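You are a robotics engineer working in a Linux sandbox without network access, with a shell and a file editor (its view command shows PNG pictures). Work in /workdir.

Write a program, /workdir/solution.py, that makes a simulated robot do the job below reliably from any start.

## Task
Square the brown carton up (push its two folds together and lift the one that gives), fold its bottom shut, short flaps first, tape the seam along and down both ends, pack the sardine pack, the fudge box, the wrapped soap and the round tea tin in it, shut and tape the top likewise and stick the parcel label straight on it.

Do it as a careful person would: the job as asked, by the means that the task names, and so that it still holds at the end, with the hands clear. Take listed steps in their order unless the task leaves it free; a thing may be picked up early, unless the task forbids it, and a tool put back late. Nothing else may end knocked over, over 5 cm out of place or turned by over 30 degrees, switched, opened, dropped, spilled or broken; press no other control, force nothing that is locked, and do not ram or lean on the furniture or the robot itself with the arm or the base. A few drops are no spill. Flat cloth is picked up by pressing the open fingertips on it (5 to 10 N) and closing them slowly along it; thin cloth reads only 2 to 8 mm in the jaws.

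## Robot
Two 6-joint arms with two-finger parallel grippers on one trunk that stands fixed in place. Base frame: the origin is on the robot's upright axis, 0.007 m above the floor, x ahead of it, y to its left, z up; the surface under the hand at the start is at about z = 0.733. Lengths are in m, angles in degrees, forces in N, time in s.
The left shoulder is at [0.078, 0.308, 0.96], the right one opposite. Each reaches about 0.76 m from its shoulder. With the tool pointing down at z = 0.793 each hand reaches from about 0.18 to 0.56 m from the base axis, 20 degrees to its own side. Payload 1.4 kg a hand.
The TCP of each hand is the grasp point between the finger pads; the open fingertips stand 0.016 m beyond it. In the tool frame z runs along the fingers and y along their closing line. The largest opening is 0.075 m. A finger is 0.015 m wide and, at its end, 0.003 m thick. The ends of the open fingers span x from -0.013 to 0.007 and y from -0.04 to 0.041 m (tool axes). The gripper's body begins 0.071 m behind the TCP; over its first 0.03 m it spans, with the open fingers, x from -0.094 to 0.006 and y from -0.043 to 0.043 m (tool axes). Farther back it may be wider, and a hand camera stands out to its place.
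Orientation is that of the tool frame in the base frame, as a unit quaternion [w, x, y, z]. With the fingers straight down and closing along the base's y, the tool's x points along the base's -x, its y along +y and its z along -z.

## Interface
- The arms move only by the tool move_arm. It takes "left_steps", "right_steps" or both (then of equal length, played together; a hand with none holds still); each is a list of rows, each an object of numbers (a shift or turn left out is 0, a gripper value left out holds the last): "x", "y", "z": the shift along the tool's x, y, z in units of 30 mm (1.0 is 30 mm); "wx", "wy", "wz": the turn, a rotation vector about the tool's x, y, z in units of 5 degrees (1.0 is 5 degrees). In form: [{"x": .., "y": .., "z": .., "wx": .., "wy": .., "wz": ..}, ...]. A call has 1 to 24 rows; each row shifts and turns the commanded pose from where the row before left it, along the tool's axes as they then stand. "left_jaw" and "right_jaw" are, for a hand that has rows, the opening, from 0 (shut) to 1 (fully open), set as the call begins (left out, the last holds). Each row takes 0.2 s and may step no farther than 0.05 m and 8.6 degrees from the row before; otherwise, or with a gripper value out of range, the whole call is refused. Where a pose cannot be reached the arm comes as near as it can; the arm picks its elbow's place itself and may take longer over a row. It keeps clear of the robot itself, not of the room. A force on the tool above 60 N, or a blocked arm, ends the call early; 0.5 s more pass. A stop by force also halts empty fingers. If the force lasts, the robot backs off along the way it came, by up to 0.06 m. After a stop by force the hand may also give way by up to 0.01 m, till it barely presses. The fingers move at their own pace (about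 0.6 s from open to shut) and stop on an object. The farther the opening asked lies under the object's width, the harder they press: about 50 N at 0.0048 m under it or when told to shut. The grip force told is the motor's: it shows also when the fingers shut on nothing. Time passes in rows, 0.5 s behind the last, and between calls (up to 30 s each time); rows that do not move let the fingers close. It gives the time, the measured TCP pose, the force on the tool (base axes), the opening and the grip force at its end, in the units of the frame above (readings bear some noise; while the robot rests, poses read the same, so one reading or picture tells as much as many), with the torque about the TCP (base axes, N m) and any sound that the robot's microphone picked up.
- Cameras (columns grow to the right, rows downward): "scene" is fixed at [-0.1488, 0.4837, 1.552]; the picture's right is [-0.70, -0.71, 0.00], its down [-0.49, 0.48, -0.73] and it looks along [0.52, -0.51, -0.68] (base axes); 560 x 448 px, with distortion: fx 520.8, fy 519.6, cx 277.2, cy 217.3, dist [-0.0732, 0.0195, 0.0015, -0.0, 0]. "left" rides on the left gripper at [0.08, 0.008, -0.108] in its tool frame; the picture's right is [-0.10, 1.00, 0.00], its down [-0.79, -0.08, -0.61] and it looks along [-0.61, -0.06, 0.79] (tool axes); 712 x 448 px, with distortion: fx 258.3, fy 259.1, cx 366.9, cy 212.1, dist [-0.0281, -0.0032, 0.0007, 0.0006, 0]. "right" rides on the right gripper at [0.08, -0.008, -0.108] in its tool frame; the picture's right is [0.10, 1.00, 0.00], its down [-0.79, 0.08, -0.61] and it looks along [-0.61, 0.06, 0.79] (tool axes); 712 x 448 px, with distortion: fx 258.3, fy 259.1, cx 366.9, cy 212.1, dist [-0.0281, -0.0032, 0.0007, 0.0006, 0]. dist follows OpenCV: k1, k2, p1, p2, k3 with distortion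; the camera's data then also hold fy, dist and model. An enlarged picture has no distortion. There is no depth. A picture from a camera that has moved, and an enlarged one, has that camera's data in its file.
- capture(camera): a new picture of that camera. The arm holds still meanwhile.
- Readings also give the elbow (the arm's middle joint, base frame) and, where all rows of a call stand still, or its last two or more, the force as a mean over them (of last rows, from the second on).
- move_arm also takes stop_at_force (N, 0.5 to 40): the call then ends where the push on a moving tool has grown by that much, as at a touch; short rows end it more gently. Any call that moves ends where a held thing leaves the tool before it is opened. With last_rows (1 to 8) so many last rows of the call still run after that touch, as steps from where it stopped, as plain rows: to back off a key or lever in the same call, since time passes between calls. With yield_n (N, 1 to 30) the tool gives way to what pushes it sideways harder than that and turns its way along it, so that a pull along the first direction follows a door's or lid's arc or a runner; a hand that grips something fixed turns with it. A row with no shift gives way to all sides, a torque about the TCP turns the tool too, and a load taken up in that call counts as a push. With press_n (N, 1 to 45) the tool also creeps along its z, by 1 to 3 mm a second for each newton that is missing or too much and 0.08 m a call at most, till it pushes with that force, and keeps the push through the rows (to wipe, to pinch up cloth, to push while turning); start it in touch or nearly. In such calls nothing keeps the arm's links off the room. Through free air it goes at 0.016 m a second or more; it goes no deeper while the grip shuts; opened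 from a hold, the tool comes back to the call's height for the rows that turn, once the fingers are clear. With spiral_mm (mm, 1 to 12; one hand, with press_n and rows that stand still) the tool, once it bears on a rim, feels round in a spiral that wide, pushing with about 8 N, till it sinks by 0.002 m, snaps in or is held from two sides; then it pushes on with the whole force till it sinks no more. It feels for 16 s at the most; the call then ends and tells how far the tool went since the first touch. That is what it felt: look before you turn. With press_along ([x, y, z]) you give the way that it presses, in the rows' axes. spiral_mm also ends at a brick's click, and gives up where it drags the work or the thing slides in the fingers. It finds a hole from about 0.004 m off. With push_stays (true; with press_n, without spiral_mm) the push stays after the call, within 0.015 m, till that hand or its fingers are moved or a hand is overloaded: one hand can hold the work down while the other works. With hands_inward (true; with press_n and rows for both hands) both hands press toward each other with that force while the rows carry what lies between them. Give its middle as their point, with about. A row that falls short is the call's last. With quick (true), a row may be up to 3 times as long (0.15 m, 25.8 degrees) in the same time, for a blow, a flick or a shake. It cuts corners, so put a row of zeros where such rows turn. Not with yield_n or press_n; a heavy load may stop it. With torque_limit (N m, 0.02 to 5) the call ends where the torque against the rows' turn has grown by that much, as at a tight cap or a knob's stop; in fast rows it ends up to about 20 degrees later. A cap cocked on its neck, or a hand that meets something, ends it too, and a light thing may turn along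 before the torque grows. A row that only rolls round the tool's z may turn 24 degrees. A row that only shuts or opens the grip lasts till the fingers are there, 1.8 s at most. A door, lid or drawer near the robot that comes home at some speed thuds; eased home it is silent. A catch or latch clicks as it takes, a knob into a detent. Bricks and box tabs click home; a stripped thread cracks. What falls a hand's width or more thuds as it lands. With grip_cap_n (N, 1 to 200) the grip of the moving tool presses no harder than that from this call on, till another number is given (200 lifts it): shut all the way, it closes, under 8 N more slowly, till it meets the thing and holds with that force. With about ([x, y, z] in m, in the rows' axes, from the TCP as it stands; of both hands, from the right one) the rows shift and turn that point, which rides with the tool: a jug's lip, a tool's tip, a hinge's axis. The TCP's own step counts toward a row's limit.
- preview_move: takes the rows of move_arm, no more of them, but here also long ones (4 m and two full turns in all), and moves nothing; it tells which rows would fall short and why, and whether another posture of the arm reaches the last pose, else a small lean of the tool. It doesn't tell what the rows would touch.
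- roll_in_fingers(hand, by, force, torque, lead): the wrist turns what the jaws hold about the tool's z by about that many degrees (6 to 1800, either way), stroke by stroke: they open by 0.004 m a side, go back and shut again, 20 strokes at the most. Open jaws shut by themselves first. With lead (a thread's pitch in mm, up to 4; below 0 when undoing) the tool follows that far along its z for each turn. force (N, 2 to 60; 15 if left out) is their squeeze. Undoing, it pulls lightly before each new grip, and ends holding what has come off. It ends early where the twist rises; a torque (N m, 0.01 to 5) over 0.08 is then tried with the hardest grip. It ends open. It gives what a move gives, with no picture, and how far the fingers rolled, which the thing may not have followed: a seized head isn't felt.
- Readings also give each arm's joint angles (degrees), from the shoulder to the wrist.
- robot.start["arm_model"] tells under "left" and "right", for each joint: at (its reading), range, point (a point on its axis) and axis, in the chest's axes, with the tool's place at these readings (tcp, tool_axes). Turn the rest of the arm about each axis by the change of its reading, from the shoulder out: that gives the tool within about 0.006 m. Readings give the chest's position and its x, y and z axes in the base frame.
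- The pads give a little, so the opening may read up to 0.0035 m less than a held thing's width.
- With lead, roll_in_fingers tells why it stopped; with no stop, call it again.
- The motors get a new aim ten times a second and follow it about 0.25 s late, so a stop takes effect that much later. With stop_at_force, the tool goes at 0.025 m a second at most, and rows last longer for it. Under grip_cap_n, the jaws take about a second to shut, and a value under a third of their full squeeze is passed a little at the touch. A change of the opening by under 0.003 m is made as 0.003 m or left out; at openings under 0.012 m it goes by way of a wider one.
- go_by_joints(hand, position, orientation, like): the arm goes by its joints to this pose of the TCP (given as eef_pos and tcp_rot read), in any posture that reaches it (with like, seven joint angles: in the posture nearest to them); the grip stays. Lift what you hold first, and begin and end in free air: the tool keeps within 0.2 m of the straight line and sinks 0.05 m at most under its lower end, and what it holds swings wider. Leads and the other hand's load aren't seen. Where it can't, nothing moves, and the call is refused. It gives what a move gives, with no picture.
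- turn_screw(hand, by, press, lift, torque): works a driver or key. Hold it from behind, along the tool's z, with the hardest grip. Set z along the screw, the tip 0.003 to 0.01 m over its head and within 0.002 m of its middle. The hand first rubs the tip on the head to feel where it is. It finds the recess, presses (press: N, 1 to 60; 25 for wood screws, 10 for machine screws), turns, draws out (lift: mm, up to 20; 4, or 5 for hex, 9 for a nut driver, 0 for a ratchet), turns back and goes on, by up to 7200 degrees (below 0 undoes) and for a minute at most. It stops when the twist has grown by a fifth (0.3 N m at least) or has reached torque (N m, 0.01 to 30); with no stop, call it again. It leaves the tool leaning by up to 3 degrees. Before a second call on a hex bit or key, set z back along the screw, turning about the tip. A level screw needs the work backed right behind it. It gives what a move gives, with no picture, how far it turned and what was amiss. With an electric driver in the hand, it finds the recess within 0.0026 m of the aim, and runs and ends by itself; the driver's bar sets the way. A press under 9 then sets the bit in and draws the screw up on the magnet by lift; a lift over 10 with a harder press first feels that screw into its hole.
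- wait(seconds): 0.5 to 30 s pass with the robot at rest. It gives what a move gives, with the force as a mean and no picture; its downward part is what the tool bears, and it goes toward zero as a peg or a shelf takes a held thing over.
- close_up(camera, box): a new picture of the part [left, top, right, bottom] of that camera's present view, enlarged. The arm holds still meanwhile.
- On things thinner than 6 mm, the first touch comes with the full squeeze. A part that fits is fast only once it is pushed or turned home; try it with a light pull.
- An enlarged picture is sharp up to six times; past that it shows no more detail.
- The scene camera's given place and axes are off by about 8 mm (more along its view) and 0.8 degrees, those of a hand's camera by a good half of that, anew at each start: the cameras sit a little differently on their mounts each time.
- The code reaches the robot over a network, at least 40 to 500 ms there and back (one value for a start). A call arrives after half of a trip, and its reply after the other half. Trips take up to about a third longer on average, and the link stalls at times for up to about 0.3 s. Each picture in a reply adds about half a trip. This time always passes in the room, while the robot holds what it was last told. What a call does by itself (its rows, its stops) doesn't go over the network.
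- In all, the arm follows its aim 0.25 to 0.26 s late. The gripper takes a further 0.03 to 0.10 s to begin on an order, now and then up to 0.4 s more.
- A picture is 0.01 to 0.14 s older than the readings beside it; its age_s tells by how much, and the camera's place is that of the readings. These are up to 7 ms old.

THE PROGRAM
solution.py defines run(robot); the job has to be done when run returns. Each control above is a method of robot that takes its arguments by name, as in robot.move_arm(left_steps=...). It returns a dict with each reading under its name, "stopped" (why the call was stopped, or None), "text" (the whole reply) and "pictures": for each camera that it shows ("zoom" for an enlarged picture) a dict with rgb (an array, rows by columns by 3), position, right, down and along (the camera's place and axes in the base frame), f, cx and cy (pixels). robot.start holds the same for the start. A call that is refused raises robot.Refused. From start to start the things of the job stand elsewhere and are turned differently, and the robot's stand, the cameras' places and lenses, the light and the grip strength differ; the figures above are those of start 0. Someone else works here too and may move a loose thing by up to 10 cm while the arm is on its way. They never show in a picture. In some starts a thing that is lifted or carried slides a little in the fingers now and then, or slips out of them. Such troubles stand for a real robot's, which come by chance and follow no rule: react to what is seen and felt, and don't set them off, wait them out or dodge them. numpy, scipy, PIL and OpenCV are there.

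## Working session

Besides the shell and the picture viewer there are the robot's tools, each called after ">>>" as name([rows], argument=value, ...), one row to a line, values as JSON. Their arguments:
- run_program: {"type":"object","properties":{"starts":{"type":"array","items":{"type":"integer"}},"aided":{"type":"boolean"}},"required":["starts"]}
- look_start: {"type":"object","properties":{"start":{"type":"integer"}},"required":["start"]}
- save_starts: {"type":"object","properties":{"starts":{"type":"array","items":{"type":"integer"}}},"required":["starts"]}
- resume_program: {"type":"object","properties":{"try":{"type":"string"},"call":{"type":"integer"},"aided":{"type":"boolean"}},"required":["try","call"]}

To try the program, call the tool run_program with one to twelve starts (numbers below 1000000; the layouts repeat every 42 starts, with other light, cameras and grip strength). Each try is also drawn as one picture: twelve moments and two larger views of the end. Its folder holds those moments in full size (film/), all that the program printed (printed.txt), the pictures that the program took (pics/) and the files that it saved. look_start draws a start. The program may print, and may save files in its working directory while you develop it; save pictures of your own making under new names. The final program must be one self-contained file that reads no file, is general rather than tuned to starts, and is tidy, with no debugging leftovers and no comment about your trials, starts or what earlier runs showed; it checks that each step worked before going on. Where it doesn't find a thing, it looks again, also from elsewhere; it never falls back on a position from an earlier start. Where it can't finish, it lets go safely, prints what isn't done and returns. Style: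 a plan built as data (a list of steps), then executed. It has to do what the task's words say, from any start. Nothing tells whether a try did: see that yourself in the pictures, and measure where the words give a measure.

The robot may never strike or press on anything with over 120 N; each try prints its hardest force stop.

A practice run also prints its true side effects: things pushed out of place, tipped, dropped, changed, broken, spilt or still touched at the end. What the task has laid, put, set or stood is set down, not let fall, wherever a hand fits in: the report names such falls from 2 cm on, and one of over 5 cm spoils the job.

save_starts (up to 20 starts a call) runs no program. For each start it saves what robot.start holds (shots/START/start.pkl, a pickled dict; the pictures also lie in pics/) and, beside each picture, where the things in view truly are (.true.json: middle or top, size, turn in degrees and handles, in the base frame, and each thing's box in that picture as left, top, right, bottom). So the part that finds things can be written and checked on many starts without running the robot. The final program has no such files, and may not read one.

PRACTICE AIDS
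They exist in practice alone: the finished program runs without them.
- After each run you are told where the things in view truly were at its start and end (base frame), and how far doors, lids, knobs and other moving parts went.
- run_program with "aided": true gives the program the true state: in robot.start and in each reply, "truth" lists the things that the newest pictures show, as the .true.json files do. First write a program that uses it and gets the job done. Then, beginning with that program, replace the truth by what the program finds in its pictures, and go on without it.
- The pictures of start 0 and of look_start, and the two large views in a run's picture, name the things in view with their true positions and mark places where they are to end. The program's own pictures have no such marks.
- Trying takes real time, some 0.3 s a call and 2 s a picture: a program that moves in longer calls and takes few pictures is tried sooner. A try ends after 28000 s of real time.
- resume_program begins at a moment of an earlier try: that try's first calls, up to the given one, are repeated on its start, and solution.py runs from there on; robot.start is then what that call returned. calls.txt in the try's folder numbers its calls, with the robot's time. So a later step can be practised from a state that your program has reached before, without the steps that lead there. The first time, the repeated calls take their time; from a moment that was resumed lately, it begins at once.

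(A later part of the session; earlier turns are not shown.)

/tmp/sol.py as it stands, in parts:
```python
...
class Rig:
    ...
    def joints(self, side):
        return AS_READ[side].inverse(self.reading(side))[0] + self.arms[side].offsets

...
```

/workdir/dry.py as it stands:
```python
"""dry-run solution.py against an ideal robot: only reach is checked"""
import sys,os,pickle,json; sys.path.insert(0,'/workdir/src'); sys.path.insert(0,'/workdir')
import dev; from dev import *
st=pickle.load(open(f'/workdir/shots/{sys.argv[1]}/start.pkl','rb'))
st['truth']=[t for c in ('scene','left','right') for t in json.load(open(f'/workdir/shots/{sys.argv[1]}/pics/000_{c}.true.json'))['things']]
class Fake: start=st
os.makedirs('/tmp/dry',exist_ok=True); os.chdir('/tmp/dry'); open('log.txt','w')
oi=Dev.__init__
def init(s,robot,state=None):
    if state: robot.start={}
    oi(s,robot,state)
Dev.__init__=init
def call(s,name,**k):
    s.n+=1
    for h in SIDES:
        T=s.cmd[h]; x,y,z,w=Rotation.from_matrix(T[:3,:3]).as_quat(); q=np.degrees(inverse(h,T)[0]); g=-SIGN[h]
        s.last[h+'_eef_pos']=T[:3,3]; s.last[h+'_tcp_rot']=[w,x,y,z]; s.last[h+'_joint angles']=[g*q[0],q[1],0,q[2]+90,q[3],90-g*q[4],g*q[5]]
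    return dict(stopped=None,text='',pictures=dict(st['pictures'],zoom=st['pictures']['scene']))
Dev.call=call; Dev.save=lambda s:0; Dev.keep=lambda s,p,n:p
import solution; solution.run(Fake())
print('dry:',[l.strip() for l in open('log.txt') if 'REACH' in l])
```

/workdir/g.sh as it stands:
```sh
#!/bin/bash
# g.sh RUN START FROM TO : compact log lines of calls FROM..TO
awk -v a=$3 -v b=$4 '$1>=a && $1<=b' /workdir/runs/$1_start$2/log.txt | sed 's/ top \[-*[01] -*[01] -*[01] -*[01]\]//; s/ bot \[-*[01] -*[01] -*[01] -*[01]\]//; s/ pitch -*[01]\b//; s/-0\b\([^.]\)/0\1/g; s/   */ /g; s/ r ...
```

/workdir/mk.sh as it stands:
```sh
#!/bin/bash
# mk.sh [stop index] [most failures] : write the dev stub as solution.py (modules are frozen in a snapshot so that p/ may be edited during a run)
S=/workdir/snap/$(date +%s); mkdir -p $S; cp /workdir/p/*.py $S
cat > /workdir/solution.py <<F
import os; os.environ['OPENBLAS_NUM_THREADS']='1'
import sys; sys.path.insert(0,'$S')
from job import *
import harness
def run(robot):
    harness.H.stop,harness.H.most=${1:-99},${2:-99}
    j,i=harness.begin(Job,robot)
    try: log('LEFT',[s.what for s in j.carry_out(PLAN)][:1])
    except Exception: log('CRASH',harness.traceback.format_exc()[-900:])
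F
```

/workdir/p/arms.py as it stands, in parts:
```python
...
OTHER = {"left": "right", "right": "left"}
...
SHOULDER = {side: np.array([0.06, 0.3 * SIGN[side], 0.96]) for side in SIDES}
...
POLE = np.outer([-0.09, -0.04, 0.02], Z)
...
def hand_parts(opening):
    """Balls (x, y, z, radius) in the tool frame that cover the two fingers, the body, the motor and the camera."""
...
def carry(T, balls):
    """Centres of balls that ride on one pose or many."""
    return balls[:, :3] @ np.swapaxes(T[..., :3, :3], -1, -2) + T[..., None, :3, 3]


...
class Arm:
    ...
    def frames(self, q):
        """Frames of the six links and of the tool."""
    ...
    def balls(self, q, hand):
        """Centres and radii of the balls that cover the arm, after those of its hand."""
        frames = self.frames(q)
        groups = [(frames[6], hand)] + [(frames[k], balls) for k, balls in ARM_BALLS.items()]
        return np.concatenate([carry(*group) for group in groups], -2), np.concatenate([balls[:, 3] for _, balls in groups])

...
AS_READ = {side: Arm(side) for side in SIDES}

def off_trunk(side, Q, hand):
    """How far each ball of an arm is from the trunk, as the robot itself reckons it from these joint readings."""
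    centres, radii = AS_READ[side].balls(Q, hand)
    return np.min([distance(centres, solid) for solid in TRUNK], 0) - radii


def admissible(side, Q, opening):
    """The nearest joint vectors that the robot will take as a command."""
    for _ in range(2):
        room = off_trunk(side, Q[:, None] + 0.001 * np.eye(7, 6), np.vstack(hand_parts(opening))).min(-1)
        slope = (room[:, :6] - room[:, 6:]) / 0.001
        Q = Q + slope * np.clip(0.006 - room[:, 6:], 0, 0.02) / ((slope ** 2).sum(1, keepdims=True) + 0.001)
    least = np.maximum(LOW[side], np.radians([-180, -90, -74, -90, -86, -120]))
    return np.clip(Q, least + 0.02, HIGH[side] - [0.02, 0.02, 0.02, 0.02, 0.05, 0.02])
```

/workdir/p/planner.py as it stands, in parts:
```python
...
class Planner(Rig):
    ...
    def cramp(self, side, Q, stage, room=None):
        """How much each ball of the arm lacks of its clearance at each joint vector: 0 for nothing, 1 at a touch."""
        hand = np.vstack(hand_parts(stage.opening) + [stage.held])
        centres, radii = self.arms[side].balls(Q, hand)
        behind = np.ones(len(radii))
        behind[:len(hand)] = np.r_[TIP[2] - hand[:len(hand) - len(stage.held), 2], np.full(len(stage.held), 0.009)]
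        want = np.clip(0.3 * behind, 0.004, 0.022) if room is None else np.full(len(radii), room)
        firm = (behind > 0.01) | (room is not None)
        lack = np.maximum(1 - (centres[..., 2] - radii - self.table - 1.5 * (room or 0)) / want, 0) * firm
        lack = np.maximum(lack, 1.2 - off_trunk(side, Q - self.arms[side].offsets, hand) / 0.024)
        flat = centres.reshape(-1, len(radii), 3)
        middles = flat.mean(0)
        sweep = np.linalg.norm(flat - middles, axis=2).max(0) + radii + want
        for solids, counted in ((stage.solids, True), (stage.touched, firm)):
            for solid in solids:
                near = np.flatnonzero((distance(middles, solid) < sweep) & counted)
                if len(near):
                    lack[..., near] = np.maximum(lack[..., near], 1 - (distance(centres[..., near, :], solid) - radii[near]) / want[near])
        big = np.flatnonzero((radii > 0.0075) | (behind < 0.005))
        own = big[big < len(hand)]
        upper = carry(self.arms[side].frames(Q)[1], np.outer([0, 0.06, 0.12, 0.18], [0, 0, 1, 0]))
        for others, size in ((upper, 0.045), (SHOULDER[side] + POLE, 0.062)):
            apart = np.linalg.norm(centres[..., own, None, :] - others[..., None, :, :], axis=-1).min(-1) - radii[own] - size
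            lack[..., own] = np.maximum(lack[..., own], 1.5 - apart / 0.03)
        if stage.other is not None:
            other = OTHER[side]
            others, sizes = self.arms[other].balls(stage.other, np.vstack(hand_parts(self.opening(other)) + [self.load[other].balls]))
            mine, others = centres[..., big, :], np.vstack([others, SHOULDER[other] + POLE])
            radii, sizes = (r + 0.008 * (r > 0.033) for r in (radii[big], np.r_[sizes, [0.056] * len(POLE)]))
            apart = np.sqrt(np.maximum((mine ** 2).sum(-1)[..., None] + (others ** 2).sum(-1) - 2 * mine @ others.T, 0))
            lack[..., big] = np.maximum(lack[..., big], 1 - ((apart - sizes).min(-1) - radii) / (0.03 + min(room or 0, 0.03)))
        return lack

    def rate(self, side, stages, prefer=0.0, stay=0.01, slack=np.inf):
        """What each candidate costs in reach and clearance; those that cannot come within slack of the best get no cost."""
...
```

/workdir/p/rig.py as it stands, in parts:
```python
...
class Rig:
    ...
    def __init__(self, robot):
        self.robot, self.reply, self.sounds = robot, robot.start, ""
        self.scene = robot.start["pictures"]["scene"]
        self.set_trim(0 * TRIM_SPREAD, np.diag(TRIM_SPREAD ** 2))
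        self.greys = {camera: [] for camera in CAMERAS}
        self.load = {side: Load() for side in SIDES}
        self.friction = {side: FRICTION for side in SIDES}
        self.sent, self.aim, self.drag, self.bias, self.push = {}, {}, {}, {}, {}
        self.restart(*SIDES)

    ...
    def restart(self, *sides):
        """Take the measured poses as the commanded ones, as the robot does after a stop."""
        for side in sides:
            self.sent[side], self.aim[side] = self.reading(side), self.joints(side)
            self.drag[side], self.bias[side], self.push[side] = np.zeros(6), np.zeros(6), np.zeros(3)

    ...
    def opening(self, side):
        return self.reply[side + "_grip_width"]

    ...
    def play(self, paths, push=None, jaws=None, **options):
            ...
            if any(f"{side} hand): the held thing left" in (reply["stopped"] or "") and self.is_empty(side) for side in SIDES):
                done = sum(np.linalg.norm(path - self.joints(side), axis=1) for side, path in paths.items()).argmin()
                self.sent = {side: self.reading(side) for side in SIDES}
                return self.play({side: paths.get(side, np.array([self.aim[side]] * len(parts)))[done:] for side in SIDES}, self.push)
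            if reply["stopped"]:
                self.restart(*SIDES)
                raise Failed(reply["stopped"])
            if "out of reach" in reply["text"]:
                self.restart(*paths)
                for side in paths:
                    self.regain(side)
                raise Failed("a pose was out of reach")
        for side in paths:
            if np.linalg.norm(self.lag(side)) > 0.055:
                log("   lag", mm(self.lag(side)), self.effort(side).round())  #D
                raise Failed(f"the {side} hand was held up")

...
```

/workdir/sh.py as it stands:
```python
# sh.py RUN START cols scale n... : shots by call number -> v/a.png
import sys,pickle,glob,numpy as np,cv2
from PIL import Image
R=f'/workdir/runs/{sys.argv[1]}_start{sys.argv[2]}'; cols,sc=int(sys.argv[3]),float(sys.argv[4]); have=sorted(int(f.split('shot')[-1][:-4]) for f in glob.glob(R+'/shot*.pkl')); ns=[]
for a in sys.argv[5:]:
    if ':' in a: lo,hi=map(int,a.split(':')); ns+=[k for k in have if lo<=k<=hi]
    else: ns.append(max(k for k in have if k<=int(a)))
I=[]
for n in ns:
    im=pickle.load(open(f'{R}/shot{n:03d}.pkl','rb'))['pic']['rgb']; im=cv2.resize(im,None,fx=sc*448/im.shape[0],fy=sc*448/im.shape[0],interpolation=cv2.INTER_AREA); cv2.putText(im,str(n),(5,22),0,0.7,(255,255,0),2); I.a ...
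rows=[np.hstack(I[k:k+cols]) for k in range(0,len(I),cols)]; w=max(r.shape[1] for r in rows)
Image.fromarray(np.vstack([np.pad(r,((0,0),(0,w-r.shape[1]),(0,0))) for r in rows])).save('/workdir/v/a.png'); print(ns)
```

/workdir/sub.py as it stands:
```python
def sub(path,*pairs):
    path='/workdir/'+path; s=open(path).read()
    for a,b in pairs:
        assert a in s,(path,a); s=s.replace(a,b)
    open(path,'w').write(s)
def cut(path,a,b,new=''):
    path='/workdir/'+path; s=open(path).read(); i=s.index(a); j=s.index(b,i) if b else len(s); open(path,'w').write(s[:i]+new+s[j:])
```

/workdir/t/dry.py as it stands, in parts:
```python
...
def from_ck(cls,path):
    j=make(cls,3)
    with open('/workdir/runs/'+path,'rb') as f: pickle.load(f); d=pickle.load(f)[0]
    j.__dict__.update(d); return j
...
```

```bash
cd /workdir; cat p/packer.py; sed -n 1,125p p/mover.py
```

```text
from taper import *

# ---------------------------------------------------------------- packing

# How high the floor inside the carton lies. Where the goods go, in their order: how far towards an end, and how far away from the robot.
FLOOR, BERTHS = 0.0075, ((0.057, 0.044), (0.057, 0.046), (0.052, -0.016), (0.022, -0.016))

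# The tint that the card gives to the light in there.
LIGHT_INSIDE = np.float32([0.08, 0.13])


class Packer(Taper):
    """Lays the goods side by side in the carton."""

    def watch_packed(self, free=SIDES):
        """Look at the carton. What is packed has gone with it."""
        carton = self.watch(free=free)
        self.things.update({name: thing._replace(pose=carton.pose @ thing.pose) for name, thing in self.packed.items()})
        return carton

    def look_inside(self, name):
        """Look down into the carton: note where the packed goods lie by now, and the named one if it shows there."""
        floor = ground(self.carton.pose, self.table + FLOOR)
        poses = viewpoints("right", floor[:3, 3], (0.36, 0.4), (80, 88))
        self.go("right", self.choose("right", [Stage(poses, OPEN, self.solids(), other=self.joints("left"))], stay=0.3).poses[0], OPEN)
        views, area = self.look(["right"]), np.repeat(floor[:2, 3], 2) + [-0.12, 0.12, -0.12, 0.12]
        views[0].tones[..., :2] -= LIGHT_INSIDE
        for good in {*self.packed, name}:
            ways = [way._replace(form=self.things[good].form) for way in stances(good, self.table + FLOOR)]
            seen = search(good, views, ways, area, shape("carton", self.carton), lift=0.003, form=[0.02])
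            peek("seen", self, good, views, seen)  #D
            if seen.score > SEEN and (np.abs(apply(inv(floor), seen.thing.pose[:3, 3])[:2]) < [LENGTH / 2, WIDTH / 2]).all():
                self.note_packed(good, seen.thing)

    def note_packed(self, name, thing):
        self.things[name], self.packed[name] = thing, thing._replace(pose=inv(self.carton.pose) @ thing.pose)

    def packing(self, name, half):
        """The errand of laying a good with these half sizes at the next berth, or else where there is room, or else on another good."""
        along, across = BERTHS[len(self.packed)]
        floor = ground(self.carton.pose, self.table + FLOOR) @ turn(Z, 180 * (self.carton.pose[0, 1] < 0))
        others = moved(inv(floor), [shape(other, self.things[other])[0] for other in self.packed])
        spots = grid(np.linspace(-0.063, 0.063, 19), (-0.023, -0.017, -0.011, 0.01, 0.028, 0.039, 0.045), [0])
        spots = np.vstack([spots] + [other.pose[:3, 3] * [1, 1, 2] for other in others])
        costs = np.minimum(((np.abs(spots[:, 0]) - along) / 0.016) ** 2 + ((spots[:, 1] - across) / 0.007) ** 2, 2.5) + 2 * (spots[:, 2] > 0)
        rim = corners([Solid(pose(0.01 * Z), half * [1, 1, 0], None, GOODS[name][2])])
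        reach = spots[:, None] + np.vstack([rim, rim * [0.5, 1, 1] * (half[0] > 0.03), rim * [1, 0, 1], grid([0], (-1, 0, 1), [1]) * [0, half[1] + 0.004, 0.01]])
        for other in others:
            costs += (spots[:, 2] == 0) * 4 * np.maximum(0, 1 - distance(reach, other).min(1) / 0.007) ** 2
        lean = 8 + 270 * spots[:, 1]
        goals = floor @ pose(spots + np.outer(half[2] + half[1] * np.radians(lean), Z), rot(X, lean))[costs < costs.min() + 2]
        fence = [Solid(plate.pose @ pose(0.03 * Y), plate.half + 0.03 * Y) for hinge, plate in carton_plates(self.carton).items() if "bottom" not in hinge]
        fence += [other._replace(half=other.half - 0.011) for other in moved(floor, others)]
        return Errand(name, *grips_on(half), np.r_[goals, goals @ turn(Z, 180)], np.tile(costs[costs < costs.min() + 2] - costs.min(), 2), HEIGHT + FLAP + 0.025, fence)

    def bring_near(self, name):
        """Set a good where the right hand can take it. If other goods fill that part of the table, one of them is moved first."""
        thing = self.things[name]
        offers = [(costs[0] + 6 * (other != name), spots[0], other) for other in GOODS if other not in self.packed
                  for spots, costs in [self.free_spots(name, thing, (), 5, other)]]
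        spot, other = cheapest(offers)[1:]
        log("   offers", [(o[2], o[0]) for o in offers])  #D
        if other != name:
            self.shift_aside(other, [Solid(spot, level_frames(name, thing)[1])])
        self.shift_aside(name, handy=5)

    def pack(self, attempt, name):
        """Lay a good in the carton. One that is out of the right hand's reach is first brought nearer."""
        self.watch_packed()
        if attempt and not self.load["right"].name:
            self.look_inside(name)
        if name in self.packed:
            return self.forget_packed()
        if not self.load["right"].name:
            self.review()
            if attempt:
                self.things[name] = self.hunt(name)
            errand = self.packing(name, level_frames(name, self.things[name])[1])
            cost = self.pick_plan("right", errand)[0]
            log("   pack", name, cost)  #D
            if cost > FAIR:
                self.bring_near(name)
            self.take(errand, ["right"])
        half = level_frames(name, self.load["right"].thing._replace(pose=self.load["right"].grip @ self.load["right"].thing.pose))[1]
        for _ in range(3):
            carton, choice = self.carton, self.put_plan("right", self.packing(name, half))
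            self.make_way(choice)
            self.come_to([choice], [None])
            self.check_held("right")
            if gap(self.watch_packed(free=()).pose, carton.pose)[0] < 0.01:
                break
        self.put("right", self.packing(name, half))
        self.note_packed(name, self.things[name])
        self.look_inside(name)
        self.forget_packed()

    def forget_packed(self):
        self.things = {name: thing for name, thing in self.things.items() if name not in self.packed}
from handler import *

# ---------------------------------------------------------------- picking and placing the goods

SQUEEZE = {"sardine pack": 13, "fudge box": 6, "wrapped soap": 11, "tea tin": 13, "tape gun": 200}

# Where the jaws take the gun's handle, in the gun's frame.
GUN_HOLD = pose([-0.186, 0.031, 0])

# A thing to be moved: the grips that will do and the level frames where it may end, each with their costs;
# the height to come down from; and the solids that hem the hand in there, which has to be put up with.
Errand = namedtuple("Errand", "name grips prefer goals costs rise fence", defaults=(None, None, 0.06, []))


def level_frames(name, thing):
    """Frames where a thing is held, with z up and y along a way in which the jaws may close on it; and its half sizes in them."""
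    if name == "tape gun":
        return (thing.pose @ GUN_HOLD)[None], np.array([0.06, 0.011, 0.029])
    solid = shape(name, thing)[0]
    up = int(np.abs(solid.pose[2, :3]).argmax())
    across, along = sorted(set(range(3)) - {up}, key=lambda k: solid.half[k])
    yaws = np.arange(0, 360, 20) if solid.sides > 4 and up == 2 else heading(solid.pose[:3, along]) + np.array([0, 180])
    return pose(solid.pose[:3, 3], rot(Z, yaws)), solid.half[[along, across, up]]


def grips_on(half):
    """Tool poses in the level frame of a thing with these half sizes, and what each costs."""
    tilt, off = grid(range(-48, 49, 6), (0, -0.25, 0.25) if half[0] > 0.03 else [0]).T
    turns = rot(Y, 180 + tilt)
    height = np.maximum(half[2] - 0.022, 0.005 - half[2] + 0.008 * np.abs(turns[:, 2]).sum(1))
    return tip_at(np.outer(off * half[0], X) + np.outer(height, Z) + 0.008 * turns[:, :, 2], turns), (tilt / 45) ** 2 + np.abs(off)


class Mover(Handler):
    """Moves the goods from place to place."""

    def close_look(self, side, name):
        """Find a thing afresh in a hand's camera and the scene's. Gives whether it lies about where it was."""
        thing = self.things[name]
        views = self.look((side, "scene"), corners(shape(name, thing)).mean(0) + 0.15 * grid((-1, 1), (-1, 1), [0]))
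        seen = self.find_near(name, views)
        peek("seen", self, name, views, seen)  #D
        if seen.score < SEEN:
            self.things[name] = self.hunt(name)
            return False
        slip = offset(views[0].eye, seen.fit.eyes[0])
        near = apply(views[0].eye @ inv(nudge(0.6 * slip)) @ inv(views[0].eye), seen.thing.pose[:3, 3])
        self.things[name] = seen.thing._replace(pose=pose(np.r_[near[:2], seen.thing.pose[2, 3]], seen.thing.pose[:3, :3]))
        return astray(name, thing, seen.thing) < 0.012

    def pick_plan(self, side, errand):
        """The best way for a hand to take a thing so that it can also put it at one of the goals, if there are any."""
        name, grips, prefer = errand[:3]
        frames, half = level_frames(name, self.things[name])
        if errand.goals is not None:
            pairs = (errand.goals @ grips[:, None]).reshape(-1, 4, 4)
            placing = self.rate(side, self.put_stages(errand, pairs, 2 * half[1]), np.add.outer(prefer, errand.costs).ravel(), 0, 3)
            prefer = np.minimum(placing.reshape(len(grips), -1).min(1), 99) - bool(errand.fence) * min(placing.min(), DOABLE)
        lean, twist = grid((0, -9, 9), (0, -8, 8) if name == "tape gun" else [0]).T
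        leans = pose(np.outer(0.0006 * np.abs(lean), Z), rot(Z, twist) @ rot(X, lean))
        poses = ((frames @ leans[:, None]).reshape(-1, 4, 4) @ grips[:, None]).reshape(-1, 4, 4)
        prefer = np.add.outer(prefer, np.repeat(np.abs(lean) / 6 + np.abs(twist) / 10, len(frames))).ravel()
        opening = min(OPEN, 2 * half[1] + 0.024)
        choice = self.choose(side, [Stage(pose(0.045 * Z) @ poses @ pose(-0.025 * Z), opening, self.solids()), Stage(poses, opening, self.solids(name))], prefer)
        return choice.cost, choice, grips[choice.index // (len(leans) * len(frames))], frames[choice.index % len(frames)], opening

    def put_stages(self, errand, poses, width):
        return [Stage(pose(up * Z) @ poses, width + 0.008, errand.fence or self.solids(errand.name)) for up in (errand.rise, errand.rise / 2, 0)]

    def push_free(self, name):
        """Push a good that the jaws cannot get round to where there is more room. Gives whether that could be done."""
        solids, ways = shape(name, self.things[name]), rot(Z, np.arange(0, 360, 20)) @ X

        def plan(n):
            line = [*solids[0].pose[:2, 3], self.table + 0.013] - np.outer(np.arange(0, 0.09, 0.002), ways[n])
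            behind = tip_at(line[(distance(line, solids[0]) > 0.014).argmax()], ANY_TURN)
            stages = [Stage(pose(0.02 * Z) @ behind @ pose(-0.03 * Z), 0, self.solids()), Stage(behind, 0, self.solids()),
                      Stage(pose(0.064 * ways[n]) @ behind, 0, self.solids(name))]
            choice = cheapest(self.choose(side, stages, 1 + ANY_TURN[:, 2, 2]) for side in SIDES)
            return choice.cost, choice

        choice = cheapest_of(self.crowding(pose(0.05 * ways), solids, self.solids(name), 0.055, 0.03), plan, 8)[1]
        log("   push", name, why(choice), mm(choice.poses[2][:3, 3] - choice.poses[1][:3, 3]))  #D
        if choice.cost > 1.5 * FAIR:
            return False
        self.make_way(choice)
        self.come_to([choice])
        self.creep({choice.side: choice.poses[1]}, 0.004, 2, 4, speed=0.04)
        self.move({choice.side: choice.poses[2]}, GENTLY)
        self.move({choice.side: self.drawn_back(choice.side, choice.poses[2], 0.07)}, 0.06)
        self.close_look(choice.side, name)
        return True

    def take(self, errand, sides=SIDES):
        """Pick a thing up with the hand that is best for the errand. Gives that hand."""
        name = errand.name
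        for left in range(5)[::-1]:
            cost, choice, grip, frame, opening = cheapest(self.pick_plan(side, errand) for side in sides)
            log("   pick", name, why(choice))  #D
            if cost > 1.5 * FAIR and sides == SIDES and left > 2 and self.push_free(name):
                continue
            side = choice.side
            self.make_way(choice)
            self.come_to([choice], [opening])
            if self.close_look(side, name):
                break
        else:
            raise Failed(f"the {name} does not stay where it was seen")
        frames, half = level_frames(name, self.things[name])
        found = frames[gap(frames, frame)[1].argmin()]
        goal = found @ inv(frame) @ choice.poses[1]
        self.creep({side: pose(0.034 * Z) @ goal}, 0.002, 2, speed=0.08)
        self.creep({side: goal}, 0.003, 3, 4, speed=0.035)
        if np.linalg.norm(self.lag(side) / [0.016, 0.016, 0.008]) > 1:
            log("   lag", mm(self.lag(side)), self.effort(side).round(), mm(self.point(side) - self.table * Z))  #D
            raise Failed(f"the fingers met something on their way to the {name}")
        if abs(self.grip(side, 0, SQUEEZE[name]) - 2 * half[1]) > 0.011:
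            raise Failed(f"the jaws missed the {name}")
        log("   gripped", name, mm(self.opening(side)), mm(2 * half[1]), self.reply[side + "_gripper_force"])  #D
        self.hold(side, name, self.things[name]._replace(pose=inv(found @ grip) @ self.things[name].pose), grip)
        self.move({side: self.drawn_back(side, goal, 0.07)}, 0.06)
        log("   lifted", mm(self.opening(side)), self.reply[side + "_gripper_force"])  #D
        self.check_held(side)
        return side
```

```bash
cd /workdir; grep -n "^GOODS" -A4 p/models.py; sed -n 126,180p p/mover.py; python3 sh.py 095 17 3 1 701 718 764
```

```text
17:GOODS = {"sardine pack": ("yellow", (0.052, 0.028, 0.0135), 4), "fudge box": ("purple", (0.05, 0.024, 0.018), 4),
18-         "wrapped soap": ("pink", (0.0385, 0.0245, 0.014), 4), "tea tin": ("green", (0.0255, 0.0255, 0.0195), 24)}
19-
20-# The tape gun's frame: origin in the roller, x away from the handle, y towards the roll.
21-ROLL, HANDLE, GUN_MIDDLE, ROLLER = np.array([-0.1073, 0.0578, 0.002]), np.array([-0.23, 0.031, 0]), np.array([-0.115, 0.045, 0]), 0.013
    def put_plan(self, side, errand):
        return self.choose(side, self.put_stages(errand, errand.goals @ self.load[side].grip, self.opening(side)), errand.costs)

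    def put(self, side, errand):
        """Set what the hand holds down at the best of the errand's goals."""
        choice, width = self.put_plan(side, errand), self.opening(side)
        log("   put", errand.name, why(choice), mm(errand.goals[choice.index][:3, 3]))  #D
        self.make_way(choice)
        self.come_to([choice], [None])
        for up in (*np.linspace(errand.rise, 0.016, int(errand.rise / 0.035) + 1)[1:], 0):
            if up:
                self.creep({side: pose(up * Z) @ choice.poses[2]}, 0.003, 2, 4, {side: Z}, speed=0.06)
            else:
                self.move({side: choice.poses[2]}, GENTLY, push={side: -2.5 * Z})
            log("     down", mm(up), mm(self.lag(side)), self.effort(side).round())  #D
            if self.lag(side)[2] < (-0.008 if up else -0.015) - 0.0015 * self.load[side].weight or self.opening(side) < 0.012:
                self.move({side: choice.poses[0]}, 0.08)
                raise Failed(f"the {errand.name} did not get down to its place")
        self.release(side, width + 0.011)
        self.creep({side: choice.poses[1::-1]}, 0.012, 3, 6, speed=0.08, grip_cap_n=200)

    def free_spots(self, name, thing, keep_off=(), handy=1.0, but=None):
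        """Level frames for a thing on the table, the best first, and what each costs for lack of room and for being unhandy for the right arm."""
        half = level_frames(name, thing)[1]
        x, y, yaw = grid(np.arange(0.2, 0.6, 0.025), np.arange(-0.6, 0.45, 0.025), range(0, 180, 45)).T
        spots = pose(np.c_[x, y, np.full(len(x), self.table + half[2])], rot(Z, yaw))
        left, right = (np.hypot(x - SHOULDER[side][0], y - SHOULDER[side][1]) for side in SIDES)
        own = left if thing.pose[1, 3] > -0.1 else right
        cost = self.crowding(spots, [Solid(pose(), half)], self.solids(name, but) + list(keep_off), 0.055, 0.01) + 2 * np.hypot(x - thing.pose[0, 3], y - thing.pose[1, 3])
        cost += handy * np.clip((right - 0.42) / 0.04, 0, 1.5) ** 2 + (np.maximum(0, np.abs(own - 0.34) - 0.1) / 0.03) ** 2 + (np.maximum(0, 0.28 - x) / 0.03) ** 2
        best = np.argsort(cost)[:200]
        spots = np.array([spots[best], spots[best] @ turn(Z, 180)])
        taking = self.rate("right", [Stage(spots @ pose((0.025 - half[2]) * Z, rot(Y, 162)), OPEN, self.solids(name, but, *["carton"] * lying(self.carton)))], stay=0)
        cost = cost[best] + handy * np.minimum(taking.reshape(2, -1).min(0) / FAIR, 1)
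        best = np.argsort(cost)[:30]
        return np.concatenate(spots[:, best]), np.tile(cost[best], 2)

    def setting_down(self, name, thing, keep_off=(), handy=1.0):
        """The errand of setting a good on a free spot."""
        spots, costs = self.free_spots(name, thing, keep_off, handy)
        return Errand(name, *grips_on(level_frames(name, thing)[1]), spots, costs - costs[0])

    def shift_aside(self, name, keep_off=(), handy=1.0):
        errand = self.setting_down(name, self.things[name], keep_off, handy)
        side = self.take(errand)
        self.put(side, errand)
        self.close_look(side, name)
        self.step_back()

    def make_room(self, zone, *keep_off):
        """Move the goods that reach into a solid out of it."""
        for name in GOODS:
            balls = balls_round(shape(name, self.things[name]), pose())
            if (distance(balls[:, :3], zone) < balls[:, 3]).any():
                self.shift_aside(name, [solid._replace(half=np.subtract(solid.half, 0.02)) for solid in (zone, *keep_off)])
[701, 718, 764]
```

View /workdir/v/a.png

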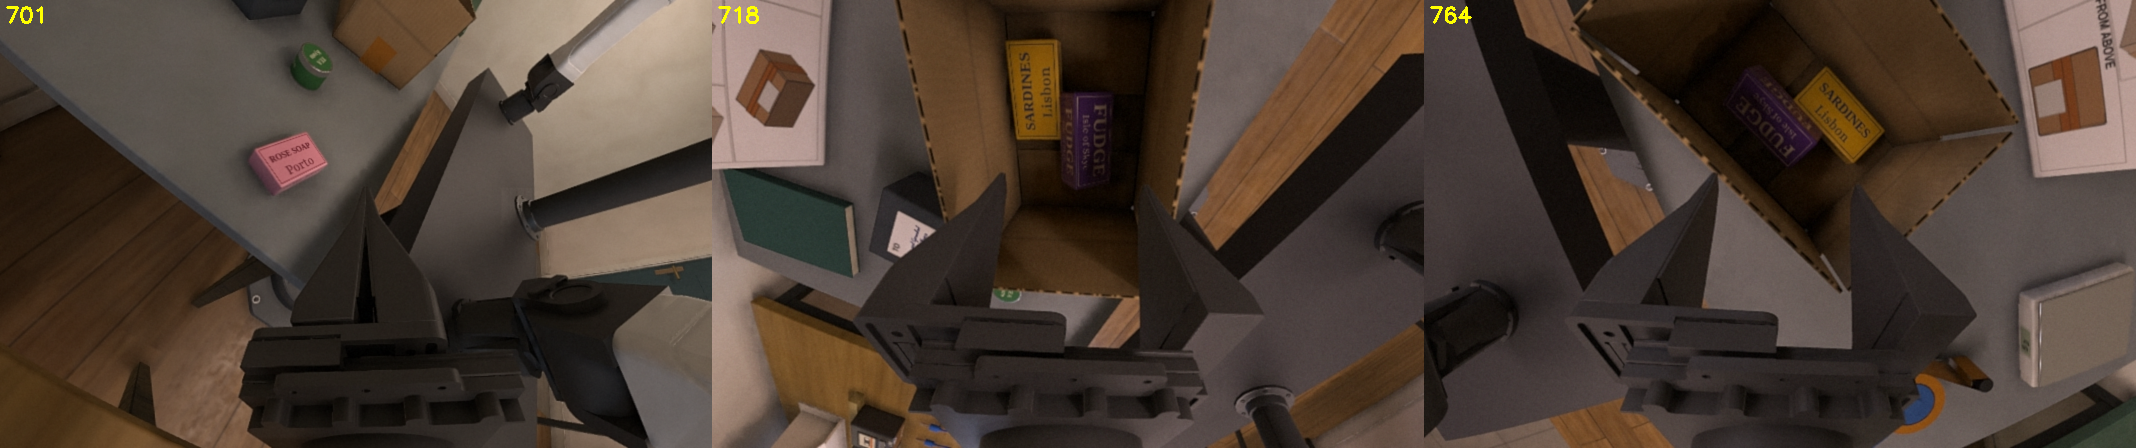

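```bash
cd /workdir/t; cat > meet2.py <<'E'
from dry import *
from job import *
R='/workdir/runs/095_start17'
j=from_ck(Job,'095_start17/ck0718.pkl')
for n in (773,803):
  d=pickle.load(open(R+f'/shot{n}.pkl','rb')); j.reply=d['last']
  s='left'; q=j.joints(s); hand=np.vstack(hand_parts(0))
  print(np.degrees(q).round(),np.degrees(j.arms[s].offsets).round(1))
  for name,arm,Q in (('true',j.arms[s],q),('read',AS_READ[s],q-j.arms[s].offsets)):
    a,r=arm.balls(Q,hand); a,r=a[:len(hand)],r[:len(hand)]
    upper = carry(arm.frames(Q)[1], np.outer([0, 0.06, 0.12, 0.18], [0, 0, 1, 0]))
    for nm,o,size in (('upper',upper,.045),('pole',SHOULDER[s]+POLE,.062)):
        D=np.linalg.norm(a[:,None]-o[None],axis=2)-r[:,None]-size; i,m=np.unravel_index(D.argmin(),D.shape); print(name,nm,mm(D.min()),i,m,mm(a[i]))
    t=off_trunk(s,q-j.arms[s].offsets,hand); print('trunk',mm(t.min()),t.argmin())
E
python3 meet2.py; cd ..; grep -h "meet the robot" runs/09*/log.txt runs/08[5-9]*/log.txt | wc -l;  grep -l "meet the robot" runs/09*/log.txt runs/08[5-9]*/log.txt
```

```text
[ 98.  32.  40.  82. -27. -41.] [-0.1  0.3 -0.1 -1.5  1.  -4.5]
true upper 55.0 25 1 [ 71. 448. 946.]
true pole 56.0 5 0 [103. 415. 887.]
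trunk 18.0 11
read upper 51.0 25 1 [ 77. 443. 951.]
read pole 57.0 5 0 [112. 412. 893.]
trunk 18.0 11
[ 97.  32.  40.  82. -27. -40.] [-0.1  0.3 -0.1 -1.5  1.  -4.5]
true upper 55.0 25 1 [ 72. 447. 947.]
true pole 55.0 5 0 [104. 414. 888.]
trunk 18.0 11
read upper 51.0 25 1 [ 78. 442. 952.]
read pole 57.0 5 0 [113. 411. 894.]
trunk 18.0 11
3
runs/095_start17/log.txt
```

```bash
cd /workdir; cat > e1.py <<'E'
from sub import *
sub('p/arms.py',('''def off_trunk(side, Q, hand):
    """How far each ball of an arm is from the trunk, as the robot itself reckons it from these joint readings."""
    centres, radii = AS_READ[side].balls(Q, hand)
''','''def off_trunk(centres, radii):
    """How far each ball is from the trunk."""
'''),('off_trunk(side, Q[:, None] + 0.001 * np.eye(7, 6), np.vstack(hand_parts(opening)))','off_trunk(*AS_READ[side].balls(Q[:, None] + 0.001 * np.eye(7, 6), np.vstack(hand_parts(opening))))'))
sub('p/planner.py',('''0 for nothing, 1 at a touch."""''','''0 for nothing, 1 at a touch.

        The robot keeps clear of itself by its readings, so there has to be room by those, too."""'''),
('''        centres, radii = self.arms[side].balls(Q, hand)
''','''        (centres, radii), as_read = self.arms[side].balls(Q, hand), AS_READ[side].balls(Q - self.arms[side].offsets, hand)[0]
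'''),
('1.2 - off_trunk(side, Q - self.arms[side].offsets, hand) / 0.024','1.2 - (off_trunk(as_read, radii) - 0.4 * (room or 0) - self.wariness) / 0.024'),
('1.5 - apart / 0.03','1.5 - (apart - self.wariness) / 0.03'))
cut('p/planner.py','            other = OTHER[side]\n','        return lack','''            other = OTHER[side]
            theirs = np.vstack(hand_parts(self.opening(other)) + [self.load[other].balls])
            for mine, arm, q in ((centres, self.arms[other], stage.other), (as_read, AS_READ[other], stage.other - self.arms[other].offsets)):
                others, sizes = arm.balls(q, theirs)
                mine, others = mine[..., big, :], np.vstack([others, SHOULDER[other] + POLE])
                reach, sizes = (r + 0.008 * (r > 0.033) for r in (radii[big], np.r_[sizes, [0.056] * len(POLE)]))
                apart = np.sqrt(np.maximum((mine ** 2).sum(-1)[..., None] + (others ** 2).sum(-1) - 2 * mine @ others.T, 0))
                lack[..., big] = np.maximum(lack[..., big], 1 - ((apart - sizes).min(-1) - reach - self.wariness) / (0.03 + min(room or 0, 0.03)))
''')
sub('p/rig.py',('''        self.robot, self.reply, self.sounds = robot, robot.start, ""
''','''        self.robot, self.reply, self.sounds, self.wariness = robot, robot.start, "", 0.0
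'''),('''                self.restart(*paths)
''','''                self.wariness += 0.008
                self.restart(*paths)
'''))
sub('p/job.py',('''                n += 1
''','''                self.wariness *= not failures[n]
                n += 1
'''))
E
PYTHONPATH=. python3 e1.py; grep -n "off_trunk" p/*.py | cut -c1-80; W=200 ./g.sh 095 10 690 735 | tail -22;  W=200 ./g.sh 095 14 395 430 | tail -14; grep -E "^ *(72[4-9]|73[01]) " runs/095_start10/read.txt | cut -c1-250;  grep -E "^ *(42[0-8]) " runs/095_start14/read.txt | cut -c1-250
```

```text
p/arms.py:130:def off_trunk(centres, radii):
p/arms.py:138:        room = off_trunk(*AS_READ[side].balls(Q[:, None] + 0.001 *
p/planner.py:77:        lack = np.maximum(lack, 1.2 - (off_trunk(as_read, radii)
690 seen tin 0.50/0.65 114 [272 28 22] 72 ERR [2 1 1] 0 [-0.04]
690 pick tape gun ((r 0.2))
696 seen tape gun 0.60/0.60 200 [699 -623 29] 1 ERR [3 -2 0] -0.2 []
701 gripped tape gun 22 22 58.3
702 lifted 22 57.9
705 held tape gun 0.505 171 [1 -1 -3] [0 0 1] (ERR [3 -3 2] roller [2 -6 2])
705 put tape gun ((r 0)) [489 -540 769]
709 down 16 [2 -1 -3] [0 0 -1]
710 down 0 [6 -3 2] [0 0 -2]
713 pick tape gun ((r 0.2))
719 seen tape gun 0.74/0.74 126 [645 -439 26] 41 ERR [3 -4 -4] -1 []
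723 gripped tape gun 22 22 57.9
724 lifted 22 58
727 held tape gun 0.595 54 [2 0 0] [0 2 0] (ERR [4 0 1] roller [7 -2 7])
730 see 0.82/0.82 293 [429 -190 139] yaw 130 c 92 bot [90 42 89 55] ERR [3 -2 2] -0.6 [1 1 -1 0 1 1 2 0 2]
730 tape ((r 0) (l 0.2) (l 2.4))
731 call move_arm stopped in row 5 (right hand): the held thing left the tool; the commanded pose is now the measured one ()
731 strain right:(352 140) 31
731 FAILED tape stopped in row 5 (right hand): the held thing left the tool; the commanded pose is now the measured one (tape:149 come_to:182 go:172 play:158)
734 at failure TRUE [426 -188 137] yaw 131 c 92 bot [88 41 89 52]
403 held tape gun 0.583 80 [0 -1 -1] [0 -2 0] (ERR [3 -2 5] roller [4 -5 12])
403 put tape gun ((r 0)) [462 -468 775]
406 down 16 [1 -1 -2] [0 0 -1]
407 down 0 [-8 1 -6] [-1 0 -4]
410 pick tape gun ((r 0.1))
416 seen tape gun 0.74/0.74 206 [629 -361 39] 42 ERR [2 -4 10] -0.9 []
420 gripped tape gun 22 22 57.1
421 lifted 22 57.5
424 held tape gun 0.713 94 [-3 -2 6] [0 -2 0] (ERR [2 1 0] roller [3 1 1])
427 see 0.81/0.81 256 [407 -196 135] yaw 127 roll 179 c 88 top [1 2 0 0] bot [105 52 90 54] ERR [3 -1 -2] -0.2 [0 0 1 0 0 17 0 1 1]
427 tape ((r 0) (l 0.2) (l 2.4))
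428 call move_arm stopped in row 6 (right hand): the held thing left the tool; the commanded pose is now the measured one ()
428 strain right:(275 136) 32
428 FAILED tape stopped in row 6 (right hand): the held thing left the tool; the commanded pose is now the measured one (tape:149 come_to:182 go:172 play:158)
724 l [396 86 1095] q [27 0 88 59 61 -92] F [-1 -1 -6] w 0.0 40 r [487 -551 839] q [-41 50 72 54 72 102] F [0 0 -9] w 22.0 58
731 l [396 85 1094] q [27 0 88 59 61 -92] F [1 0 0] w 0.0 40 r [527 -552 1001] q [-40 35 67 52 65 95] F [-1 0 0] w 0.0 41
420 l [294 72 1088] q [52 -35 131 27 91 -98] F [-1 -1 -4] w 0.0 44 r [468 -467 777] q [-35 42 104 24 70 102] F [-1 0 2] w 22.2 57
421 l [294 72 1088] q [52 -35 131 27 91 -98] F [-1 -1 -3] w 0.0 44 r [474 -468 849] q [-35 33 100 36 70 103] F [-1 0 -9] w 21.9 58
428 l [294 72 1088] q [52 -35 131 27 91 -97] F [0 0 0] w 0.0 44 r [510 -467 1032] q [-34 17 91 37 62 92] F [0 0 -1] w 0.0 44
```

```bash
cd /workdir; W=200 ./g.sh 095 11 880 1030 | grep -v " see " | tail -50 | cut -c1-150; (cd t; timeout 500 python3 smoke.py 2>&1 | tail -32 | cut -c1-150)
```

```text
883 down 178 [0 0 -1] [0 0 0]
885 down 146 [0 0 4] [0 0 0]
887 down 113 [0 0 3] [1 0 -1]
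888 down 81 [0 0 5] [1 0 0]
889 down 48 [1 0 7] [0 0 1]
890 down 16 [3 0 7] [0 0 1]
891 down 0 [1 1 3] [1 0 -4]
896 seen sardine 0.71/0.71 85 [523 -232 22] 115 ERR [6 -3 0] -0.3 [-0.01]
896 STEP 12 | sim 1392 wall 1806 cpu 116
905 fudge 3.02
905 offers ((fudge 0.561) (soap 6.56) (tin 6.26))
905 pick fudge ((l 0.3))
911 seen fudge 0.73/0.91 48 [405 131 19] 139 ERR [-1 1 1] -0.1 [-0.04]
918 gripped fudge 50 48 4.2
919 lifted 50 4.8
922 held fudge 0.889 46 [-10 1 1] [0 3 0] (ERR [1 2 -6])
922 put fudge ((l 0.7)) [375 0 750]
927 down 16 [1 -1 5] [0 0 0]
928 down 0 [2 -3 8] [0 0 -2]
933 seen fudge 0.61/0.82 78 [379 2 11] -134 ERR [2 -1 -7] -0.3 [-0.02]
935 pick fudge ((r 0.1))
941 seen fudge 0.86/0.86 76 [381 6 11] -133 ERR [4 3 -6] 0.5 [0]
950 gripped fudge 49 50 7.3
951 lifted 49 7.5
954 held fudge 0.827 79 [8 0 -3] [0 0 0] (ERR [4 4 0])
960 held fudge 0.91 62 [2 0 0] [0 1 0] (ERR [3 -1 -2])
963 put fudge ((right 2.66 margin 20 lack [0 0.6 0.8] q [19 25 -13 60 22 -96])) [479 -128 767]
967 down 178 [0 0 -3] [1 0 -1]
968 down 146 [0 0 -2] [0 0 0]
969 down 113 [0 0 -3] [1 0 -1]
971 down 81 [-2 -4 -10] [2 0 -3]
972 FAILED the fudge did not get down to its place (pack:92 put:143)
975 at failure TRUE [461 -198 52] yaw 115 c 90
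1002 held fudge 0.879 79 [1 0 0] [0 0 0] (ERR [3 0 -1])
1005 put fudge ((right 2.51 margin 21 lack [0 0.5 0.8] q [19 25 -13 60 21 -95])) [480 -126 767]
1009 down 178 [0 -1 2] [0 0 0]
1010 down 146 [2 0 3] [0 0 0]
1012 down 113 [2 1 6] [0 0 -1]
1014 down 81 [4 -7 -8] [3 0 -6]
1016 down 48 [-5 -1 7] [0 0 -1]
1017 down 16 [-1 -1 8] [1 0 -1]
1018 down 0 [-1 0 4] [1 1 -5]
1020 released 60 1
1023 seen sardine 0.68/0.68 82 [519 -224 21] 114 ERR [2 3 1] -0.1 [0]
1023 seen fudge 0.68/0.68 82 [483 -118 25] 111 ERR [2 6 0] -4.3 [-0.02]
1023 STEP 13 | sim 1590 wall 2003 cpu 130
lay_handy ok; pack the fingers met something on their way to the sardine pack; open_up ok; square ok; square ok; crease_short ok; fold_short ok; fold_
 set_for_taping CRASH [] Taper.set_for_taping() takes 2 positional arguments but 3 were given
tape the tape did not stick all along; return_gun ok; turn_over ok; set_handy ok; crease_short ok; take_label the jaws shut on something thicker than 
 lay_label CRASH ['lay_label:94', 'check_label:41', 'fit:165'] object of type 'NoneType' has no len()

 press_label CRASH ['press_label:124', 'refit:92', 'fit:165'] object of type 'NoneType' has no len()
```

```bash
cd /workdir; grep -n "set_for_taping" t/smoke.py | cut -c1-300; sed -i "s/('set_for_taping','bottom')/('set_for_taping',)/; s/('set_for_taping',\['bottom'\])/('set_for_taping',[])/" t/smoke.py; (cd t; timeout 500 python3 smoke.py set_for_taping fold_long 2>&1 | tail -32 | cut -c1-250); ./mk.sh 99 7
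```

```text
8:(R,'crease_short',0,'fold_short','bottom'),(R,'fold_short',0,'fold_long','bottom'),(R,'fold_long',0,'set_for_taping','bottom'),(R,'set_for_taping',0,'tape','bottom'),(R,'tape',0,'return_gun'),(R,'return_gun',0,'turn_over'),(R,'pack',3,'set_handy'),(R,'set_handy',0,'crease_short','top'),
fold_long ok; 
 set_for_taping CRASH [] Taper.set_for_taping() takes 2 positional arguments but 3 were given
```

```bash
cd /workdir; sed -i "s/'set_for_taping','bottom')/'set_for_taping')/" t/smoke.py; (cd t; timeout 500 python3 smoke.py set_for_taping 2>&1 | tail -32 | cut -c1-250); ./mk.sh 99 7
```

```text
set_for_taping ok; 
```

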